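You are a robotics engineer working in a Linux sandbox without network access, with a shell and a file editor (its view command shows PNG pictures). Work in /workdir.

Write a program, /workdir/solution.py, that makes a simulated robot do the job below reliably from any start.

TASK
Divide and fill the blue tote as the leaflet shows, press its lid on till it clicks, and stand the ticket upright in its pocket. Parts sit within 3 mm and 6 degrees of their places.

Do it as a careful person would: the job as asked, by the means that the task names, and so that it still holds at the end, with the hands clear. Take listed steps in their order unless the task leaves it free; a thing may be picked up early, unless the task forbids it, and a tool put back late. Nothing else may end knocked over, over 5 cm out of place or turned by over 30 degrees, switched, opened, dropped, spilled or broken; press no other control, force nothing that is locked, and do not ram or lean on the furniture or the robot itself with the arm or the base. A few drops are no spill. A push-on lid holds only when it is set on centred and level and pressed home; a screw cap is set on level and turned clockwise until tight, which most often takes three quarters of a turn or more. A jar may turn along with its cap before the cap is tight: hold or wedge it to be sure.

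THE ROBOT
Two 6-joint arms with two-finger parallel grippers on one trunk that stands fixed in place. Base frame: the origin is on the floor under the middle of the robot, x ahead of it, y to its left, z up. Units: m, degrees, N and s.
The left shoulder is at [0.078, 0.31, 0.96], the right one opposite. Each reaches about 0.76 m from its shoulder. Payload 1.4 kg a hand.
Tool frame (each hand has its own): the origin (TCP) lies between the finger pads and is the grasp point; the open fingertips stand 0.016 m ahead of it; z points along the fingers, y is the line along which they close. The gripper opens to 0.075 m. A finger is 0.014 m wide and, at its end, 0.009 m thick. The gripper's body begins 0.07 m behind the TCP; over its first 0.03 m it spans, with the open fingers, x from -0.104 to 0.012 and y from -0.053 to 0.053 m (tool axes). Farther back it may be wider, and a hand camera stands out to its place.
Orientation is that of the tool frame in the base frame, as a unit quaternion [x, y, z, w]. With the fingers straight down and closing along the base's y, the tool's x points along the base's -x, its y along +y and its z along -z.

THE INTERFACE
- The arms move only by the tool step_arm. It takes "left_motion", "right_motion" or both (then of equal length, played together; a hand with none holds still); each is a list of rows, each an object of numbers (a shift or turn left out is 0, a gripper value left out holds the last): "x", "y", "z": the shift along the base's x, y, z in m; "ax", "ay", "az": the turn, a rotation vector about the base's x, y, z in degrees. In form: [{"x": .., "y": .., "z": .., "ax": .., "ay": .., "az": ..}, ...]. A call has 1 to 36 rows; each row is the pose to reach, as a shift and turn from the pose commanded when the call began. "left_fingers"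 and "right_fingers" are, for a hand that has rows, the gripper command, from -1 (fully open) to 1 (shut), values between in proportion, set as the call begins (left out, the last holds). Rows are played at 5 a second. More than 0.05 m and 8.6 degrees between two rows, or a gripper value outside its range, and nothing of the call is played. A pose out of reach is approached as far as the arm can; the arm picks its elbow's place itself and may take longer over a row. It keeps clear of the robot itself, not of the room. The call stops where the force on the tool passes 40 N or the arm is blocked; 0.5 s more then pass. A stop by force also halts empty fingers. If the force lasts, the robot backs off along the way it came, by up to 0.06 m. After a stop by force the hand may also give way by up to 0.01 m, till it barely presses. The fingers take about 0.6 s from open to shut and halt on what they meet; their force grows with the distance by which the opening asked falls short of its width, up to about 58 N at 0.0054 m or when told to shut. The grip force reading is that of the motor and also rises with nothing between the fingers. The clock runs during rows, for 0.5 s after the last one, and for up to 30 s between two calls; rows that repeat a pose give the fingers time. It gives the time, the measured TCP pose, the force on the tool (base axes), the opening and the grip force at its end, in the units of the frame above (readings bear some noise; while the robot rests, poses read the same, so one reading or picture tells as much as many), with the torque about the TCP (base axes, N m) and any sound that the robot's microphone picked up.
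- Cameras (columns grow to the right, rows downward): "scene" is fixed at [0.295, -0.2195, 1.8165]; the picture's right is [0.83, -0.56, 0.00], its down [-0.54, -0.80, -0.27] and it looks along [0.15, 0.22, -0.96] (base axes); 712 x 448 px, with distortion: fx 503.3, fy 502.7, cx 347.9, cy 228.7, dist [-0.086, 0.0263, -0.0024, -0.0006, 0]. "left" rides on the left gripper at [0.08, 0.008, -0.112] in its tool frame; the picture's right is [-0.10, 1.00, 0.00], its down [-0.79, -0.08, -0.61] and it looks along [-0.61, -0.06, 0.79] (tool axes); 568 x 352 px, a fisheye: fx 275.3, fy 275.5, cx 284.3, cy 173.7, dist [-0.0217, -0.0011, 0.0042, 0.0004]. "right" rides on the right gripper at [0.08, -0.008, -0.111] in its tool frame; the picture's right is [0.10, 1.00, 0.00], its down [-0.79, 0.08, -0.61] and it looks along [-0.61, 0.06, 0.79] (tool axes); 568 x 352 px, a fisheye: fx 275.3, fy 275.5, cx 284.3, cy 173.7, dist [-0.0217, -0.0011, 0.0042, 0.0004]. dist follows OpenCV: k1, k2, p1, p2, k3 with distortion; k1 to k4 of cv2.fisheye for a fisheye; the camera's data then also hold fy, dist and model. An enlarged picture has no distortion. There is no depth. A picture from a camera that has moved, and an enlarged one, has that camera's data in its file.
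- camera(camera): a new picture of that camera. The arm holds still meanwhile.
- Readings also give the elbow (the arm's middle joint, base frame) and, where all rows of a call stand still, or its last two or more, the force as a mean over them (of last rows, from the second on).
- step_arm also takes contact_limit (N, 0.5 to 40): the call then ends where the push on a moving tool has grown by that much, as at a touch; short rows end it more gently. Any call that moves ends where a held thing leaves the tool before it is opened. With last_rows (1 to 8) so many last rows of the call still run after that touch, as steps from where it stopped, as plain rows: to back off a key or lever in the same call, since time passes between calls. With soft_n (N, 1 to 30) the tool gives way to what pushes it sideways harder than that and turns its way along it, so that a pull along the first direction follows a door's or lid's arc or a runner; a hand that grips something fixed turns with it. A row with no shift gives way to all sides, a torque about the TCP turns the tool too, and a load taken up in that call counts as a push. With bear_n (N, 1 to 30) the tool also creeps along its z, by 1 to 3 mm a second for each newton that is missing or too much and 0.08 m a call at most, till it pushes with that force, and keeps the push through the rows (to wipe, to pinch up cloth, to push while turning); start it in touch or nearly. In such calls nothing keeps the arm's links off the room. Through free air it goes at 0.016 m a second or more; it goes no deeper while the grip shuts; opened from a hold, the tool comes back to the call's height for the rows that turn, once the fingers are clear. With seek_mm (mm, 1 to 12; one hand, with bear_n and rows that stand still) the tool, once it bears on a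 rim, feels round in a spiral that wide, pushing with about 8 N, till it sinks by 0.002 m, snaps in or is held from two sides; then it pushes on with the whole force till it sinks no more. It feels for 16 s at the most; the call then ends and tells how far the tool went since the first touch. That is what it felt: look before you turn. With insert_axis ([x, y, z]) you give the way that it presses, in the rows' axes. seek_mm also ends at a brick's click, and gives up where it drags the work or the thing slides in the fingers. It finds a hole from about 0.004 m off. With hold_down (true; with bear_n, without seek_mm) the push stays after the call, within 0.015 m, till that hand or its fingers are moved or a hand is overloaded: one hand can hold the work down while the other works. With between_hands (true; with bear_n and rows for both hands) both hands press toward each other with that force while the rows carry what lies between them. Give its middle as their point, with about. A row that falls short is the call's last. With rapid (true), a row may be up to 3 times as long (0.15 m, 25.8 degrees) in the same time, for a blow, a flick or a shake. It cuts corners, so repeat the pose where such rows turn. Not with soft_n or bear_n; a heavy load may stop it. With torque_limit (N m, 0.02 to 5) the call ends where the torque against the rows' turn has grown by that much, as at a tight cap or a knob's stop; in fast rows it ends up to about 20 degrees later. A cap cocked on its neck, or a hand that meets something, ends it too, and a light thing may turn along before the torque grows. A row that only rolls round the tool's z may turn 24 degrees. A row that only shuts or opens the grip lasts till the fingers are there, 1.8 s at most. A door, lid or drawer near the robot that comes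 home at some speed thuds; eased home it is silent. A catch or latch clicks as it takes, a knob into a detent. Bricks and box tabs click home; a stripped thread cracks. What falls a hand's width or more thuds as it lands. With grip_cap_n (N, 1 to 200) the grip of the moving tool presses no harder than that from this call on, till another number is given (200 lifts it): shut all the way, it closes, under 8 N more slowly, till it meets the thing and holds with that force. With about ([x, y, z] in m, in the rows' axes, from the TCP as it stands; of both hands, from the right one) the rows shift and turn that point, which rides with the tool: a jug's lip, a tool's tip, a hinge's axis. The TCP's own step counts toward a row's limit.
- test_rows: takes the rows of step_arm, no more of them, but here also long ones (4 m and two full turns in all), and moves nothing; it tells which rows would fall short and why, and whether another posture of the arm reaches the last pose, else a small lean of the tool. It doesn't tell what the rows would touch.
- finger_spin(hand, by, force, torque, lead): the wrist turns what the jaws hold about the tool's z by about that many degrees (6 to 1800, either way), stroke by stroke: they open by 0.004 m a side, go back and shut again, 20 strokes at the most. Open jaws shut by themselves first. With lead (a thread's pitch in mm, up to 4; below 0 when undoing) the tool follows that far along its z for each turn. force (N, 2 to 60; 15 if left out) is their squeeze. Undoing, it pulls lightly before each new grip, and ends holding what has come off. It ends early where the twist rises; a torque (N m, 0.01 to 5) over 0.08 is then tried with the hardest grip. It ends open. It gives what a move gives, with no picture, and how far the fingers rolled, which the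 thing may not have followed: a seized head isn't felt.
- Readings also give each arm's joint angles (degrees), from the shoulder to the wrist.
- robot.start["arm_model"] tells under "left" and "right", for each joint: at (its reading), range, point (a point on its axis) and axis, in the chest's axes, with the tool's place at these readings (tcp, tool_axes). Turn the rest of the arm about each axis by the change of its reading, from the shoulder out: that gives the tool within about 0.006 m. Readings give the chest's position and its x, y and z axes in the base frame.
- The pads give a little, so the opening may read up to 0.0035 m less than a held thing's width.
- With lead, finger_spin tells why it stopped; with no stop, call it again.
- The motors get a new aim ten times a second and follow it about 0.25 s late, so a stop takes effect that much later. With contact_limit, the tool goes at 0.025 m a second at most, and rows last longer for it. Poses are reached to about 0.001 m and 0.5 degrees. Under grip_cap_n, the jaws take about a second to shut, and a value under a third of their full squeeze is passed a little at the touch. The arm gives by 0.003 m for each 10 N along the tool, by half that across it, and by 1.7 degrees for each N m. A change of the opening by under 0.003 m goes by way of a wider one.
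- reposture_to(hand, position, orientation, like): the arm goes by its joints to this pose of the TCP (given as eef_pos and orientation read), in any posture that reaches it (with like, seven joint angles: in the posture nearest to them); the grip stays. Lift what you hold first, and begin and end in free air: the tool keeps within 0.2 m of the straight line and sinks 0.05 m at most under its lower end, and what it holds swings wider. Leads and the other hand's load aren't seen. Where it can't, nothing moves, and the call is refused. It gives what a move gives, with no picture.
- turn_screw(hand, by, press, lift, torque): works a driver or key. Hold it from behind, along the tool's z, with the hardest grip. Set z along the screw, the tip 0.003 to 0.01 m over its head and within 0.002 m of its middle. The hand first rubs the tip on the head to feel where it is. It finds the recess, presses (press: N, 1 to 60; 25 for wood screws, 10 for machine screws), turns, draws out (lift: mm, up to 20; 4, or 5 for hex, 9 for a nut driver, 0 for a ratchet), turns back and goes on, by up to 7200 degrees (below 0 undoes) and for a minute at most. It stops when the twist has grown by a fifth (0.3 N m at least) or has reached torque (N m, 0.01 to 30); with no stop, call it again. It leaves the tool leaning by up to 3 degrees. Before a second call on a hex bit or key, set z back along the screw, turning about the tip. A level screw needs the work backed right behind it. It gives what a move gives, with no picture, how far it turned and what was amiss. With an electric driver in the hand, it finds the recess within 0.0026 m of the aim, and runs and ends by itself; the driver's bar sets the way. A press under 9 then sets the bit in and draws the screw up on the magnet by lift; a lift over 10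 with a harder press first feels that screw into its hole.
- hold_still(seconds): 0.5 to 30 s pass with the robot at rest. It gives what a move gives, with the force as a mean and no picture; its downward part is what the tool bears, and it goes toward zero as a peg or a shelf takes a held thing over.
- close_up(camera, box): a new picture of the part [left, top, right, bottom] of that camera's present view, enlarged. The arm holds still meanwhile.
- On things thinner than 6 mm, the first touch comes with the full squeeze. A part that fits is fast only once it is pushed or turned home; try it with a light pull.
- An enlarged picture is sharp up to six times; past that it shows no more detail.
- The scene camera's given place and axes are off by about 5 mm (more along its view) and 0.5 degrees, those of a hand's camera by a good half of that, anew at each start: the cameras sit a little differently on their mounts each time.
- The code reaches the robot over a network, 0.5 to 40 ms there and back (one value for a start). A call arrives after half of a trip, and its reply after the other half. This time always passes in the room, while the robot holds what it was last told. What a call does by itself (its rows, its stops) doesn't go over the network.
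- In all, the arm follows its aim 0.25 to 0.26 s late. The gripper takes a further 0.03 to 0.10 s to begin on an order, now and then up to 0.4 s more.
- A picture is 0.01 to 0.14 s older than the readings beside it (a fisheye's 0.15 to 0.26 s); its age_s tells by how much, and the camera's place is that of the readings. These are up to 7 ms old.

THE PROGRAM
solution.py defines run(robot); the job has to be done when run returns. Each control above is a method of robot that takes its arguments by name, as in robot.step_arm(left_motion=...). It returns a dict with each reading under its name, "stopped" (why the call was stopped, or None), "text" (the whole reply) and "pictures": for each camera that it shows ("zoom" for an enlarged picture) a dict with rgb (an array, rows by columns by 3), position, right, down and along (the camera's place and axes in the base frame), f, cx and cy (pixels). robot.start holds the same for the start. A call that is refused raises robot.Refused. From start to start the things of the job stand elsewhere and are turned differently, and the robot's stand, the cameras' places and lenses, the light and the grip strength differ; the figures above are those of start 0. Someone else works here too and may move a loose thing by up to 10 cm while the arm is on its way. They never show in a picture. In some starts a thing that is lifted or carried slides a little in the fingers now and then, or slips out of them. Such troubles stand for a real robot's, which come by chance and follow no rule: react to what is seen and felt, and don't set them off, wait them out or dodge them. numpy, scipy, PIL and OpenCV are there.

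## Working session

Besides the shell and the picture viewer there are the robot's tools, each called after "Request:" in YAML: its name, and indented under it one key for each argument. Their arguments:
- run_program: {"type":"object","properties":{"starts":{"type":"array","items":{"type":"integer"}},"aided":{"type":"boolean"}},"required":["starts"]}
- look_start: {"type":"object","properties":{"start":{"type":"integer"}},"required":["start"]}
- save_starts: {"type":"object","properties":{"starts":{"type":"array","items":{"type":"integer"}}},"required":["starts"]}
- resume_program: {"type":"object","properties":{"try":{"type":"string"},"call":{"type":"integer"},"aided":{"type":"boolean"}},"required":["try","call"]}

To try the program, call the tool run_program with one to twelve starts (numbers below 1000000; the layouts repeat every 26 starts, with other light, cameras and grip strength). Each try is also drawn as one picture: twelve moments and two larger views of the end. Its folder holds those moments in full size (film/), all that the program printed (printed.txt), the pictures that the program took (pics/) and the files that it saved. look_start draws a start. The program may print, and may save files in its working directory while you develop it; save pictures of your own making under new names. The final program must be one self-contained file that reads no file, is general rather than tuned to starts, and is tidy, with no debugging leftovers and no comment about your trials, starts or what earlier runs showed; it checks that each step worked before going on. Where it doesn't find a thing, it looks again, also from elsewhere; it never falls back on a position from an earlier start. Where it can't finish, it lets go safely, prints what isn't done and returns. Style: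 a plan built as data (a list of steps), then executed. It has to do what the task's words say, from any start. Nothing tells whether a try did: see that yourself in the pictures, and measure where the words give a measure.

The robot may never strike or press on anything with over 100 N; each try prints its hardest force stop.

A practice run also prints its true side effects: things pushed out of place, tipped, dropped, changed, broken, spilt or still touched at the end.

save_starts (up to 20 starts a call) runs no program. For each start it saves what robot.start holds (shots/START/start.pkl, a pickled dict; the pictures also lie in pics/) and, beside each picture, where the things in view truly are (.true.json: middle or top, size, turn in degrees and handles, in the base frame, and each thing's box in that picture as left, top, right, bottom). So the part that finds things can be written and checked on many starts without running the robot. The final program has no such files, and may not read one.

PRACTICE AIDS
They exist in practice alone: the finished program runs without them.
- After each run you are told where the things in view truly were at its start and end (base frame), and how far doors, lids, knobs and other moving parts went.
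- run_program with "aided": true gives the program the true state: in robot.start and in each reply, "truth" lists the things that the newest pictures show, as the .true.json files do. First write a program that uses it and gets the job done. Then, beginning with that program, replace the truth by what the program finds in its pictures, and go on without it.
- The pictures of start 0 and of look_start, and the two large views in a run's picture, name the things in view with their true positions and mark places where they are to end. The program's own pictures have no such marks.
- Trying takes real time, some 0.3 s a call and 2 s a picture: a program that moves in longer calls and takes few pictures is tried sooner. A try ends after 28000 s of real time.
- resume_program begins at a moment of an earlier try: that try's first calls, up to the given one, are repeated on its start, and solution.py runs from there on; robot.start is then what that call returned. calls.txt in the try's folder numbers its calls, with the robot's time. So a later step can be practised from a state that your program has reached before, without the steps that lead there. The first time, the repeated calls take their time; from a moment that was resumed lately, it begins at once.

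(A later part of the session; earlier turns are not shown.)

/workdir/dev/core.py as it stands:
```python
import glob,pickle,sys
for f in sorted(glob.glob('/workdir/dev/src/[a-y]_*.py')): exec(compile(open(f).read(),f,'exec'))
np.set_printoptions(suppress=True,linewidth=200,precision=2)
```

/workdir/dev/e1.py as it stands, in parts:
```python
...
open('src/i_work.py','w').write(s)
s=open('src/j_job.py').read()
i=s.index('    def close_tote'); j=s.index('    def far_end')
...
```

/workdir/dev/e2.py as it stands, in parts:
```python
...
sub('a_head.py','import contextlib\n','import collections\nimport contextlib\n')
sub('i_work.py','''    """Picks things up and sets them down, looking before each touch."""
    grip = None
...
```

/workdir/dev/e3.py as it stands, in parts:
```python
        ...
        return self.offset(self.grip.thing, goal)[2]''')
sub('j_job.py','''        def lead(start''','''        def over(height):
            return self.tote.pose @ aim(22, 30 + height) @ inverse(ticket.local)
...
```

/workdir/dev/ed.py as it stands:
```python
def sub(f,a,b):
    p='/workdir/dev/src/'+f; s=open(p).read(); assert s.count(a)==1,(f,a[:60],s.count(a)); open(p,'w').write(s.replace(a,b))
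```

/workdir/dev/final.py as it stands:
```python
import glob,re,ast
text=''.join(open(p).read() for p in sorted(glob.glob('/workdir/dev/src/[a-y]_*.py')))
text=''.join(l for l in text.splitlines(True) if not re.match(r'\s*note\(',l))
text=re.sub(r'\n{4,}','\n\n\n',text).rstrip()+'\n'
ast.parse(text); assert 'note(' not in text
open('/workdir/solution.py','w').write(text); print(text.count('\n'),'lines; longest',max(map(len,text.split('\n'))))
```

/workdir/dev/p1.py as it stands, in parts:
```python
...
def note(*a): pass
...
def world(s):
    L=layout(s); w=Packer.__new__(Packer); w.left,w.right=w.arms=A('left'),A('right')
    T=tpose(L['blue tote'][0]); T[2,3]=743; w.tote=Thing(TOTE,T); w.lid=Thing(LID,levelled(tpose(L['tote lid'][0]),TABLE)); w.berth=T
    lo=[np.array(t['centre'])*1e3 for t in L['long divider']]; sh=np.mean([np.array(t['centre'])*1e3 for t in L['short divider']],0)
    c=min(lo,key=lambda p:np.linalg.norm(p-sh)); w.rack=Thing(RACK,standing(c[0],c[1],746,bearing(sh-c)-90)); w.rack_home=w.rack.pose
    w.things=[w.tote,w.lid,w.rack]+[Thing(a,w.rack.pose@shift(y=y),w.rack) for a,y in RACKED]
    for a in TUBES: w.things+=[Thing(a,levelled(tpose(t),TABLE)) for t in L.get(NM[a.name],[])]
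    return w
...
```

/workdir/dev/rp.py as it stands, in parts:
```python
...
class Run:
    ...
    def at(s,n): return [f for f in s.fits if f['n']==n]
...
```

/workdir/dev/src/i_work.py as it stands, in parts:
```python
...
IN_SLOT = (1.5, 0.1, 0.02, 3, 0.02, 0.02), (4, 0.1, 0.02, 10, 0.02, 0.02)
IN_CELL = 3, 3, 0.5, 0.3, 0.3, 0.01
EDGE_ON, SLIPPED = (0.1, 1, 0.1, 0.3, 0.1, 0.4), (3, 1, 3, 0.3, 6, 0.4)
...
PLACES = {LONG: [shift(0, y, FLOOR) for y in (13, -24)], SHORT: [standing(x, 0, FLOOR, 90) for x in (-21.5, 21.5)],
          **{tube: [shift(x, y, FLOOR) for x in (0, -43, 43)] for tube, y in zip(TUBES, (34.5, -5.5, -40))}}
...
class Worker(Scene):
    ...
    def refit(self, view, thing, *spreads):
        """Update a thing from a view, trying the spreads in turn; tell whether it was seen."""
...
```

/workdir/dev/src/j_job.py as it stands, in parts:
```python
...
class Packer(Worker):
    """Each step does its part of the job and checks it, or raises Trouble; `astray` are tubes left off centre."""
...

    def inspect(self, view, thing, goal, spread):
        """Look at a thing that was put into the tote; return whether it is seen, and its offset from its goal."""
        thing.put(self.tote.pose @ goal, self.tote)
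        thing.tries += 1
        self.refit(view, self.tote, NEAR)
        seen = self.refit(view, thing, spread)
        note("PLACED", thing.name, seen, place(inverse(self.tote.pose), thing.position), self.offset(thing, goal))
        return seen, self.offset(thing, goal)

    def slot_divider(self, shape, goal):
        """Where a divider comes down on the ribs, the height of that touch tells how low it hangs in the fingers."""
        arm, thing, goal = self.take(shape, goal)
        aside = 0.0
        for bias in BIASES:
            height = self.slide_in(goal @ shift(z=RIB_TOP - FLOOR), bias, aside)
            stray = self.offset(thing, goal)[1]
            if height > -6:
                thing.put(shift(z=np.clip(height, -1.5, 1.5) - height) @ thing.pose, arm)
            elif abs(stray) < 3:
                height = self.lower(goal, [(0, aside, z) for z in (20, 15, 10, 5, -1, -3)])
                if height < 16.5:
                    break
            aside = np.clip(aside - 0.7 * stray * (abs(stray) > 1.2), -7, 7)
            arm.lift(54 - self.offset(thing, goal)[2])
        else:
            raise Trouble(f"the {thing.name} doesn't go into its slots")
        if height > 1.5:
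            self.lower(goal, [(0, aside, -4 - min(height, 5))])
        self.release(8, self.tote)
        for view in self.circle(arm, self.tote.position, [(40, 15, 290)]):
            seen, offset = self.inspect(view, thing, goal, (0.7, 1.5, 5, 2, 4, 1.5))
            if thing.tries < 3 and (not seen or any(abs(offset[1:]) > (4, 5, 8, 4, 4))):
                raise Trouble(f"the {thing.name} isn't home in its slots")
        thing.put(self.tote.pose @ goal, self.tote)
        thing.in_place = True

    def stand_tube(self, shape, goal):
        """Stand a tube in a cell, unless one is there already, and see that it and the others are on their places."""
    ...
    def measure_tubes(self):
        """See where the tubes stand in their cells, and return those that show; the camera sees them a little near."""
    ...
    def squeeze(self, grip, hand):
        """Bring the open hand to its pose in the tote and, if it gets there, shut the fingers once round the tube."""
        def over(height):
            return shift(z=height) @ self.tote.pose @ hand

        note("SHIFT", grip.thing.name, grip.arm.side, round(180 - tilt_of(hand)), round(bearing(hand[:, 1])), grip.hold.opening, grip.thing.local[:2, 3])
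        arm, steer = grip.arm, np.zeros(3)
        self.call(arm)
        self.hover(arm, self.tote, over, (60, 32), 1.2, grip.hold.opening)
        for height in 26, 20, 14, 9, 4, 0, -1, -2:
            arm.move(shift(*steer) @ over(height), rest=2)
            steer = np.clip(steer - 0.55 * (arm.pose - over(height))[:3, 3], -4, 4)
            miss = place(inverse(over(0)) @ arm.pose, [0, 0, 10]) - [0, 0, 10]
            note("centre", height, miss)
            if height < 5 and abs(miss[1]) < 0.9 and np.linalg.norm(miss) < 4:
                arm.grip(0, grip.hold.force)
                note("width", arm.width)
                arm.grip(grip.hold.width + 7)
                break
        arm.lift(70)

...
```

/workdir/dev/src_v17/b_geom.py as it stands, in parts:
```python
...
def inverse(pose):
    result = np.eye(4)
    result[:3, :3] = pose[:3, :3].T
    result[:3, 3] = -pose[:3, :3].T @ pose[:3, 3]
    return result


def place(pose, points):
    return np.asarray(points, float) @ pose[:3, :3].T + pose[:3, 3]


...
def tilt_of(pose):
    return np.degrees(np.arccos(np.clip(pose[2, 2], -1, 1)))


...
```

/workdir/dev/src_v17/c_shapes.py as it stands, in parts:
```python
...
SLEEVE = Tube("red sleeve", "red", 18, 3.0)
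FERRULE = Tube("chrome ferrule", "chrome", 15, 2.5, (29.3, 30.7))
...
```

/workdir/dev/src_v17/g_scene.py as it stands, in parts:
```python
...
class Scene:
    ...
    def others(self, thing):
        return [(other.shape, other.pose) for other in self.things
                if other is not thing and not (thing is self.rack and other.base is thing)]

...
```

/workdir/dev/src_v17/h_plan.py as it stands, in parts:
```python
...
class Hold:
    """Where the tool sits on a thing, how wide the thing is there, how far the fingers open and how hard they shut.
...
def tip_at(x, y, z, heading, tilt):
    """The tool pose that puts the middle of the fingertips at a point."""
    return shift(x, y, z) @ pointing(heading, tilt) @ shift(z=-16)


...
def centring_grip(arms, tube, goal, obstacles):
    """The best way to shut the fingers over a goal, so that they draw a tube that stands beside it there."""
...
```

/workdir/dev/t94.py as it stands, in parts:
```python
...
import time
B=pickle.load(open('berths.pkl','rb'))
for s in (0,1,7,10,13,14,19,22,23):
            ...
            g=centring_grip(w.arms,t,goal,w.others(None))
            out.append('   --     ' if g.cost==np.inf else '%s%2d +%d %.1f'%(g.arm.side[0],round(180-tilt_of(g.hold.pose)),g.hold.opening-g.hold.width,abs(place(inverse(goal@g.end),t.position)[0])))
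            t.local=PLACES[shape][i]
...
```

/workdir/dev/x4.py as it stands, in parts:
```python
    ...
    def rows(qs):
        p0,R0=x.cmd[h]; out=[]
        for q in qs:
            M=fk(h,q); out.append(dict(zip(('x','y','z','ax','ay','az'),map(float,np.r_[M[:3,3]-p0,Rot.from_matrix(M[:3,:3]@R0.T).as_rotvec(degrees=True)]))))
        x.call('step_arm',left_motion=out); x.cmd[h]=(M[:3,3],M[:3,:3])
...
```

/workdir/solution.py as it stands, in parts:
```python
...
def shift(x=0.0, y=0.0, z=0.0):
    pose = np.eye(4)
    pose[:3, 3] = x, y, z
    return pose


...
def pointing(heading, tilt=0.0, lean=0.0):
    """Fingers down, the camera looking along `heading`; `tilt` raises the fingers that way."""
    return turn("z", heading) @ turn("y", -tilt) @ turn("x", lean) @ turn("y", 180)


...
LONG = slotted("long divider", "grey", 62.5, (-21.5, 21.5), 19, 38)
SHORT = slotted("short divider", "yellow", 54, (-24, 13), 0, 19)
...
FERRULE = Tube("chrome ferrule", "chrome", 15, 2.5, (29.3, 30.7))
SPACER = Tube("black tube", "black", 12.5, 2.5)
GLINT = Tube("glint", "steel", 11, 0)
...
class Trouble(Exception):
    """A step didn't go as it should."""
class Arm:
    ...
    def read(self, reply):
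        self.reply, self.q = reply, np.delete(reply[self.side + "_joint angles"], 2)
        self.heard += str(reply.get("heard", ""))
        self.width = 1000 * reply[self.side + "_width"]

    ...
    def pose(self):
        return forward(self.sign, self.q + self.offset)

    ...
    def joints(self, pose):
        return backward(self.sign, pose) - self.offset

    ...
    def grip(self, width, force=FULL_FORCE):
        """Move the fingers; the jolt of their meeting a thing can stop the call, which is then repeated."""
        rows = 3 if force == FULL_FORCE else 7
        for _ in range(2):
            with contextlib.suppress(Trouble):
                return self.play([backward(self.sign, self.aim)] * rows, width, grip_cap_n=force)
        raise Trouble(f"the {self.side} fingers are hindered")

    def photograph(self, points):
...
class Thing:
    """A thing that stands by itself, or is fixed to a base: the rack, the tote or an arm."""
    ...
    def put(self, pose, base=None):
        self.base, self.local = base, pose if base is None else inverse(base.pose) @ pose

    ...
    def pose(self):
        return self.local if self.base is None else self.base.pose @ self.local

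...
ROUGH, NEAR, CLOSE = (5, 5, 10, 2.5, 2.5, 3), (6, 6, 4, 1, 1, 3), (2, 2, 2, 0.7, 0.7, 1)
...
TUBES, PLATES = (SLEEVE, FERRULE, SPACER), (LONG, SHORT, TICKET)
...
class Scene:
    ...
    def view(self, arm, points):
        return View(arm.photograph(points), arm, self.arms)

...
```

```bash
cd /workdir/dev; python3 - <<'E'
from ed import sub
p='src/j_job.py'; s=open(p).read()
a=s.index('    def inspect('); b=s.index('    def slot_divider(')
s=s[:a]+s[b:]; open(p,'w').write(s)
sub('j_job.py','''            seen, offset = self.inspect(view, thing, goal, (0.7, 1.5, 5, 2, 4, 1.5))
''','''            thing.put(self.tote.pose @ goal, self.tote)
            thing.tries += 1
            self.refit(view, self.tote, NEAR)
            seen, offset = self.refit(view, thing, IN_RIBS), self.offset(thing, goal)
            note("PLACED", thing.name, seen, offset)
''')
sub('i_work.py','IN_CELL = 3, 3, 0.5, 0.3, 0.3, 0.01','IN_RIBS, IN_CELL = (0.7, 1.5, 5, 2, 4, 1.5), (3, 3, 0.5, 0.3, 0.3, 0.01)')
sub('j_job.py','''                arm.grip(0, grip.hold.force)
                note("width", arm.width)
''','''                with contextlib.suppress(Trouble):
                    arm.grip(0, grip.hold.force)
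                note("width", arm.width)
''')
E
cat > t100.py <<'E'
from p1 import *
import p1, core
for run in ('056_start248','055_start241','047_start231'):
    R=Run(run); f=[f for f in R.fits if f['name']=='black tube' and tuple(f['spread'][:3])==(3,3,0.5)][-1]
    w=world(int(run[-3:])%26); w.faint=collections.Counter(); w.grip=None; v=R.view(f)
    w.tote.put([g for g in R.at(f['n']) if g['name']=='tote'][-1]['pose']); w.things=[w.tote,w.lid,w.rack]
    for s in (LONG,SHORT)+TUBES:
        for g in PLACES[s]:
            t=Thing(s,w.tote.pose@g@shift(1,0.5),w.tote); t.in_place=True; w.things.append(t)
    for a in w.arms:
        a.q=v.arm.q if a.side==v.arm.side else a.joints(shift(280,380*a.sign,1010)@pointing(0)); a.offset=v.arm.offset
    w.view=lambda arm,pts:v
    core.__dict__['note']=print; Packer.measure_tubes.__globals__['note']=print
    def squeeze(grip,hand):
        print('squeeze',grip.thing.name,grip.thing.local[:2,3],grip.arm.side,grip.thing.squeezes)
        if grip.thing.squeezes==2: raise Trouble('x')
    w.squeeze=squeeze; w.recover=lambda afresh:print('recover')
    w.stand_tube(SPACER,PLACES[SPACER][2]); print('astray',[t.name for t in w.astray])
E
python3 t100.py | cut -c1-200; python3 lint.py | grep -v "unused local"; python3 final.py;  awk 'length>120{print FNR": "length}' ../solution.py
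```

```text
CELLS r+0(0.1,0.8) r-1(1.7,0.3) r+1(-0.6,1.3) c+0(2.1,0.5) c-1(-0.3,-0.7) c+1(-0.1,-1.1) b+0(0.5,-0.2) b-1(-0.3,-1.7) b+1(0.1,-0.3)
squeeze chrome ferrule [ 2.09 -4.97] right 1
CELLS r+0(0.1,0.8) r-1(1.7,0.3) r+1(-0.6,1.3) c+0(2.1,0.5) c-1(-0.3,-0.7) c+1(-0.1,-1.1) b+0(0.5,-0.2) b-1(-0.3,-1.7) b+1(0.1,-0.3)
astray []
CELLS r+0(-0.4,-1.3) r-1(-0.2,-1.6) r+1(-2.0,0.3) c+0(0.0,-1.7) c-1(0.0,-1.3) c+1(-1.5,-1.2) b+0(1.0,0.2) b-1(2.2,-1.0) b+1(-1.2,0.4)
squeeze black tube [-40.84 -41.04] right 1
CELLS r+0(-0.4,-1.3) r-1(-0.1,-1.6) r+1(-2.0,0.3) c+0(0.0,-1.7) c-1(0.1,-1.3) c+1(-1.5,-1.2) b+0(1.0,0.2) b-1(2.2,-1.0) b+1(-1.2,0.5)
squeeze black tube [-40.83 -41.04] right 2
Trouble while trying to centre a black tube: x
recover
CELLS r+0(-0.4,-1.3) r-1(-0.1,-1.6) r+1(-2.0,0.3) c+0(0.0,-1.7) c-1(0.1,-1.3) c+1(-1.5,-1.2) b+0(1.0,0.2) b-1(2.2,-1.0) b+1(-1.2,0.5)
astray []
CELLS r+0(0.1,-1.1) r-1(1.3,-1.4) r+1(-0.4,-1.1) c+0(-3.4,-0.1) c-1(0.0,-0.3) c+1(0.9,-2.0) b+0(-3.1,1.0) b-1(-0.0,-1.0) b+1(-1.9,1.2)
squeeze black tube [ -3.13 -39.02] right 1
CELLS r+0(0.0,-1.1) r-1(1.3,-1.4) r+1(-0.3,-1.1) c+0(-3.4,-0.2) c-1(0.0,-0.3) c+1(0.9,-2.0) b+0(-3.1,1.0) b-1(-0.0,-1.1) b+1(-1.9,1.2)
squeeze black tube [ -3.13 -39.02] right 2
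Trouble while trying to centre a black tube: x
recover
CELLS r+0(0.0,-1.1) r-1(1.3,-1.4) r+1(-0.3,-1.1) c+0(-3.4,-0.2) c-1(0.0,-0.3) c+1(0.9,-2.0) b+0(-3.1,1.0) b-1(-0.0,-1.0) b+1(-1.9,1.2)
squeeze black tube [ -3.13 -39.02] right 3
CELLS r+0(0.0,-1.1) r-1(1.3,-1.4) r+1(-0.3,-1.1) c+0(-3.4,-0.2) c-1(0.0,-0.3) c+1(0.9,-2.0) b+0(-3.1,1.0) b-1(-0.0,-1.1) b+1(-1.9,1.2)
squeeze black tube [ -3.13 -39.02] right 4
CELLS r+0(0.0,-1.1) r-1(1.3,-1.4) r+1(-0.4,-1.1) c+0(-3.4,-0.2) c-1(0.0,-0.2) c+1(0.9,-2.0) b+0(-3.1,1.0) b-1(-0.0,-1.1) b+1(-1.9,1.2)
squeeze black tube [ -3.12 -39.02] right 5
CELLS r+0(0.0,-1.0) r-1(1.3,-1.4) r+1(-0.4,-1.1) c+0(-3.4,-0.2) c-1(0.0,-0.2) c+1(0.9,-2.0) b+0(-3.1,1.0) b-1(-0.0,-1.1) b+1(-1.9,1.2)
squeeze black tube [ -3.12 -39.02] right 6
CELLS r+0(0.1,-1.1) r-1(1.3,-1.4) r+1(-0.3,-1.1) c+0(-3.4,-0.2) c-1(0.0,-0.3) c+1(0.9,-2.0) b+0(-3.1,1.0) b-1(-0.0,-1.0) b+1(-1.9,1.2)
squeeze black tube [ -3.13 -39.02] right 7
CELLS r+0(0.0,-1.1) r-1(1.3,-1.4) r+1(-0.4,-1.1) c+0(-3.4,-0.2) c-1(0.0,-0.3) c+1(0.9,-2.0) b+0(-3.1,1.0) b-1(-0.0,-1.0) b+1(-1.9,1.2)
squeeze black tube [ 41.07 -38.84] left 1
CELLS r+0(0.0,-1.0) r-1(1.3,-1.4) r+1(-0.3,-1.1) c+0(-3.4,-0.2) c-1(0.0,-0.3) c+1(0.9,-2.0) b+0(-3.1,1.0) b-1(-0.0,-1.1) b+1(-1.9,1.2)
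squeeze chrome ferrule [43.93 -7.5 ] left 1
CELLS r+0(0.0,-1.0) r-1(1.3,-1.4) r+1(-0.4,-1.1) c+0(-3.4,-0.2) c-1(0.0,-0.3) c+1(0.9,-2.0) b+0(-3.1,1.0) b-1(-0.0,-1.1) b+1(-1.9,1.2)
astray ['chrome ferrule', 'black tube']
unused globals ['run']
1857 lines; longest 120
```

```bash
cd /workdir/dev; cat > t101.py <<'E'
from p1 import *
B=pickle.load(open('berths.pkl','rb'))
def H(shape,tilts):
    width=2*shape.radius
    return [Hold(tip_at(6.5*s,0,46+3*s,0,t),width,width+22-c,abs(t-22)/25+c/8,16) for t,s in zip(tilts,np.sin(np.radians(tilts))) for c in (0,7,12)]
G=centring_grip.__globals__
for s in (0,7,13,19,23):
    w=world(s); w.tote.put(B[s] if not isinstance(B[s],tuple) else B[s][0])
    w.things=[w.tote,w.lid,w.rack]; rows={}
    for shape in (LONG,SHORT,SLEEVE,FERRULE,SPACER):
        rows[shape]=[Thing(shape,w.tote.pose@g,w.tote) for g in PLACES[shape]]; w.things+=rows[shape]
    for tilts in (range(22,60,6),range(4,60,6)):
        G['holds']=lambda shape,cramped=True:H(shape,tilts); out=[]
        for shape,i,dx,dy in ((FERRULE,0,-3.4,0),(FERRULE,0,2.5,2),(FERRULE,1,3.4,0),(SLEEVE,0,2,2),(SLEEVE,1,-2,-2),(SLEEVE,2,-2,2)):
            t=rows[shape][i]; t.local=shift(dx,dy)@PLACES[shape][i]; goal=w.tote.pose@PLACES[shape][i]
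            g=centring_grip(w.arms,t,goal,w.others(None))
            out.append('   --     ' if g.cost==np.inf else '%s%2d +%d %.1f'%(g.arm.side[0],round(180-tilt_of(g.hold.pose)),g.hold.opening-g.hold.width,abs(place(inverse(goal@g.end),t.position)[0])))
            t.local=PLACES[shape][i]
        print(s,*out,flush=True)
E
time python3 t101.py; sed -n '/^def hand_pieces/,/^class/p' src/*.py | head -50
```

```text
0 l28 +22 2.4 l28 +22 0.4 l28 +22 2.4 r28 +22 0.0 r22 +22 0.0 l22 +22 0.0
0 l28 +22 2.4 l28 +22 0.4 l28 +22 2.4 r28 +22 0.0 r22 +22 0.0 l22 +22 0.0
7 l28 +22 2.4 l28 +22 0.4 l28 +22 2.4 l28 +22 0.0 r22 +22 0.0 r22 +22 0.0
7 l28 +22 2.4 l28 +22 0.4 l28 +22 2.4 l28 +22 0.0 r22 +22 0.0 r10 +22 0.0
13 l28 +22 2.4 l28 +22 0.4 l28 +22 2.4 l28 +22 0.0 r22 +22 0.0 r22 +22 0.0
13 l28 +22 2.4 l28 +22 0.4 l28 +22 2.4 l28 +22 0.0 r22 +22 0.0 r10 +22 0.0
19 r28 +22 2.4 r28 +22 0.4 r28 +22 2.4 l28 +22 0.0 l22 +22 0.0 r28 +22 2.8
19 r28 +22 2.4 r28 +22 0.4 r 4 +15 1.7 l28 +22 0.0 l22 +22 0.0 r28 +22 2.8
23 l28 +22 2.4 l28 +22 0.4 l28 +22 2.4 l28 +22 0.0 l46 +22 0.0 l22 +22 0.0
23 l28 +22 2.4 l28 +22 0.4 l28 +22 2.4 l28 +22 0.0 l46 +22 0.0 l22 +22 0.0
def hand_pieces(width, tip=0):
    """The corners of the hand's convex pieces in the tool frame, with fingers at least `tip` thick."""
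    sections = [(16, -6, 2), (-10, -35, 6.5), (-25, -55, 12), (-62, -104, 25)]
    pieces = []
    for side, pair in itertools.product((-1, 1), zip(sections, sections[1:])):
        pieces.append([(x, side * (width / 2 + y), z) for z, back, thick in pair
                       for x in (6, back) for y in (0, max(thick, tip))])
    pieces.append([(x, y, z) for z in (-62, -100) for x in (12, -104) for y in (-53, 53)])
    return np.array(pieces, float)


@functools.cache
def hand_points(width):
    """Points all over the hand and its camera, in the tool frame."""
    camera = [(x, y, z) for x, z in ((93, -104), (109, -124), (73, -121), (90, -140)) for y in (-26, 26)]
    ramps = [np.linspace([1, 0], [0, 1], count) for count in (6, 7, 3)]
    weights = np.einsum("ai,bj,ck->abcijk", *ramps).reshape(-1, 8)
    return np.vstack([weights @ piece for piece in list(hand_pieces(width, 9)) + [camera]])


# ---------------------------------------------------------------- finding things in pictures

def ramp(value, low, high):
    return np.clip((value - low) / (high - low), 0, 1)


def white_balance(rgb):
    """A hand camera's gain for each colour, from the grey body of the gripper at the bottom of its picture."""
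    body = rgb[-27:-2, 240:330].mean((0, 1))
    return np.float32(np.sqrt(40 * body.mean()) * np.array([1.02, 1, 0.98]) / body)


def likeness(colour, rgb):
    """How well each pixel suits a thing of that colour, from 0 to 1."""
    red, green, blue = np.moveaxis(rgb, -1, 0)
    bright = np.maximum(np.maximum(red, green), blue)
    scale = bright + 15
    if colour == "blue":
        return ramp((blue - np.maximum(red, green)) / scale, 0.15, 0.35)
    if colour == "red":
        return ramp((red - np.maximum(green, blue)) / scale, 0.25, 0.45)
    if colour == "yellow":
        yellow = (np.minimum(red, green) - blue) / scale
        return 0.35 * ramp(yellow, 0, 0.15) + 0.65 * ramp(yellow, 0.3, 0.45)
    if colour == "wood":
        return ramp((red - blue) / scale, 0.12, 0.22) * ramp((green - blue) / scale, 0.5, 0.4) * ramp(bright, 30, 90)
    plain = ramp((bright - np.minimum(np.minimum(red, green), blue)) / scale, 0.35, 0.2)
    if colour == "grey":
        return plain * ramp((blue - red) / scale, -0.18, -0.06) * ramp(bright, 45, 75)
    if colour == "steel":
real	2m15.990s
user	2m14.697s
sys	0m0.128s
```

```bash
cd /workdir/dev; python3 final.py; cp ../solution.py final_v5.py; cp -r src src_v18; python3 -m pyflakes ../solution.py 2>/dev/null | head; sed -n '/def stand_tube/,/def bring_tube/p;/def nearest_arm/,/def clicked/p' ../solution.py
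```

```text
1857 lines; longest 120
    def stand_tube(self, shape, goal):
        """Stand a tube in a cell, unless one is there already, and see that it and the others are on their places."""
        there = [thing for thing in self.things if thing.shape is shape and thing.base is self.tote
                 and apart(thing.pose, self.tote.pose @ goal) < 12]
        tube = there[0] if there else self.bring_tube(shape, goal)
        tube.in_place, tube.tries = True, tube.tries + 1
        if tube not in self.measure_tubes() and tube.tries < 3:
            tube.in_place = False
            self.find(self.nearest_arm(), tube)
            raise Trouble(f"the {tube.name} isn't seen standing in its cell")
        self.centre_tubes()

    def bring_tube(self, shape, goal):
    def nearest_arm(self):
        return min(self.arms, key=lambda arm: apart(arm.pose, self.tote.pose))

    def cells(self):
        """The tubes that have been stood in the tote, each with its place there."""
        return {tube: min(PLACES[tube.shape], key=lambda goal: apart(goal, tube.local))
                for tube in self.things if tube.shape in TUBES and tube.in_place}

    def measure_tubes(self):
        """See where the tubes stand in their cells, and return those that show; the camera sees them a little near."""
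        arm, seen = self.nearest_arm(), []
        if arm.pose[2, 3] > 930 or apart(arm.pose, self.tote.pose) > 110:
            self.circle(arm, self.tote.position, ALL_ROUND[:1])
        view = self.view(arm, corners(self.tote))
        self.refit(view, self.tote, NEAR)
        bias = 0.75 * (inverse(self.tote.pose) @ arm.pose)[:2, 0]
        for tube, goal in self.cells().items():
            tube.put(self.tote.pose @ goal, self.tote)
            if self.refit(view, tube, IN_CELL):
                play = np.array([20 - tube.shape.radius, 2])
                tube.local = goal @ shift(*np.clip(self.offset(tube, goal)[:2] - bias, -play, play))
                seen.append(tube)
        return seen

    def centre_tubes(self):
        """Centre the tube that is farthest off, look at them all again, and so on; a finger may nudge a neighbour."""
        while True:
            cells = self.cells()
            offs = {tube: apart(tube.local, goal) for tube, goal in cells.items()}
            self.astray = [tube for tube in cells if offs[tube] > 3]
            grips = (centring_grip(self.arms, tube, self.tote.pose @ cells[tube], self.others(None))
                     for tube in sorted(cells, key=offs.get, reverse=True)
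                     if offs[tube] > min(2.1 + 0.2 * tube.squeezes, 2.9) and tube.squeezes < 7)
            grip = next((grip for grip in grips if grip.cost < np.inf), None)
            if not grip:
                return
            grip.thing.squeezes += 1
            try:
                self.squeeze(grip, cells[grip.thing] @ grip.end @ grip.hold.pose)
            except Trouble as trouble:
                print(f"Trouble while trying to centre a {grip.thing.name}: {trouble}")
                self.recover(afresh=False)
            self.measure_tubes()

    def squeeze(self, grip, hand):
        """Bring the open hand to its pose in the tote and, if it gets there, shut the fingers once round the tube."""
        def over(height):
            return shift(z=height) @ self.tote.pose @ hand

        arm, steer = grip.arm, np.zeros(3)
        self.call(arm)
        self.hover(arm, self.tote, over, (60, 32), 1.2, grip.hold.opening)
        for height in 26, 20, 14, 9, 4, 0, -1, -2:
            arm.move(shift(*steer) @ over(height), rest=2)
            steer = np.clip(steer - 0.55 * (arm.pose - over(height))[:3, 3], -4, 4)
            miss = place(inverse(over(0)) @ arm.pose, [0, 0, 10]) - [0, 0, 10]
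            if height < 5 and abs(miss[1]) < 0.9 and np.linalg.norm(miss) < 4:
                with contextlib.suppress(Trouble):
                    arm.grip(0, grip.hold.force)
                arm.grip(grip.hold.width + 7)
                break
        arm.lift(70)

    def clicked(self):
```

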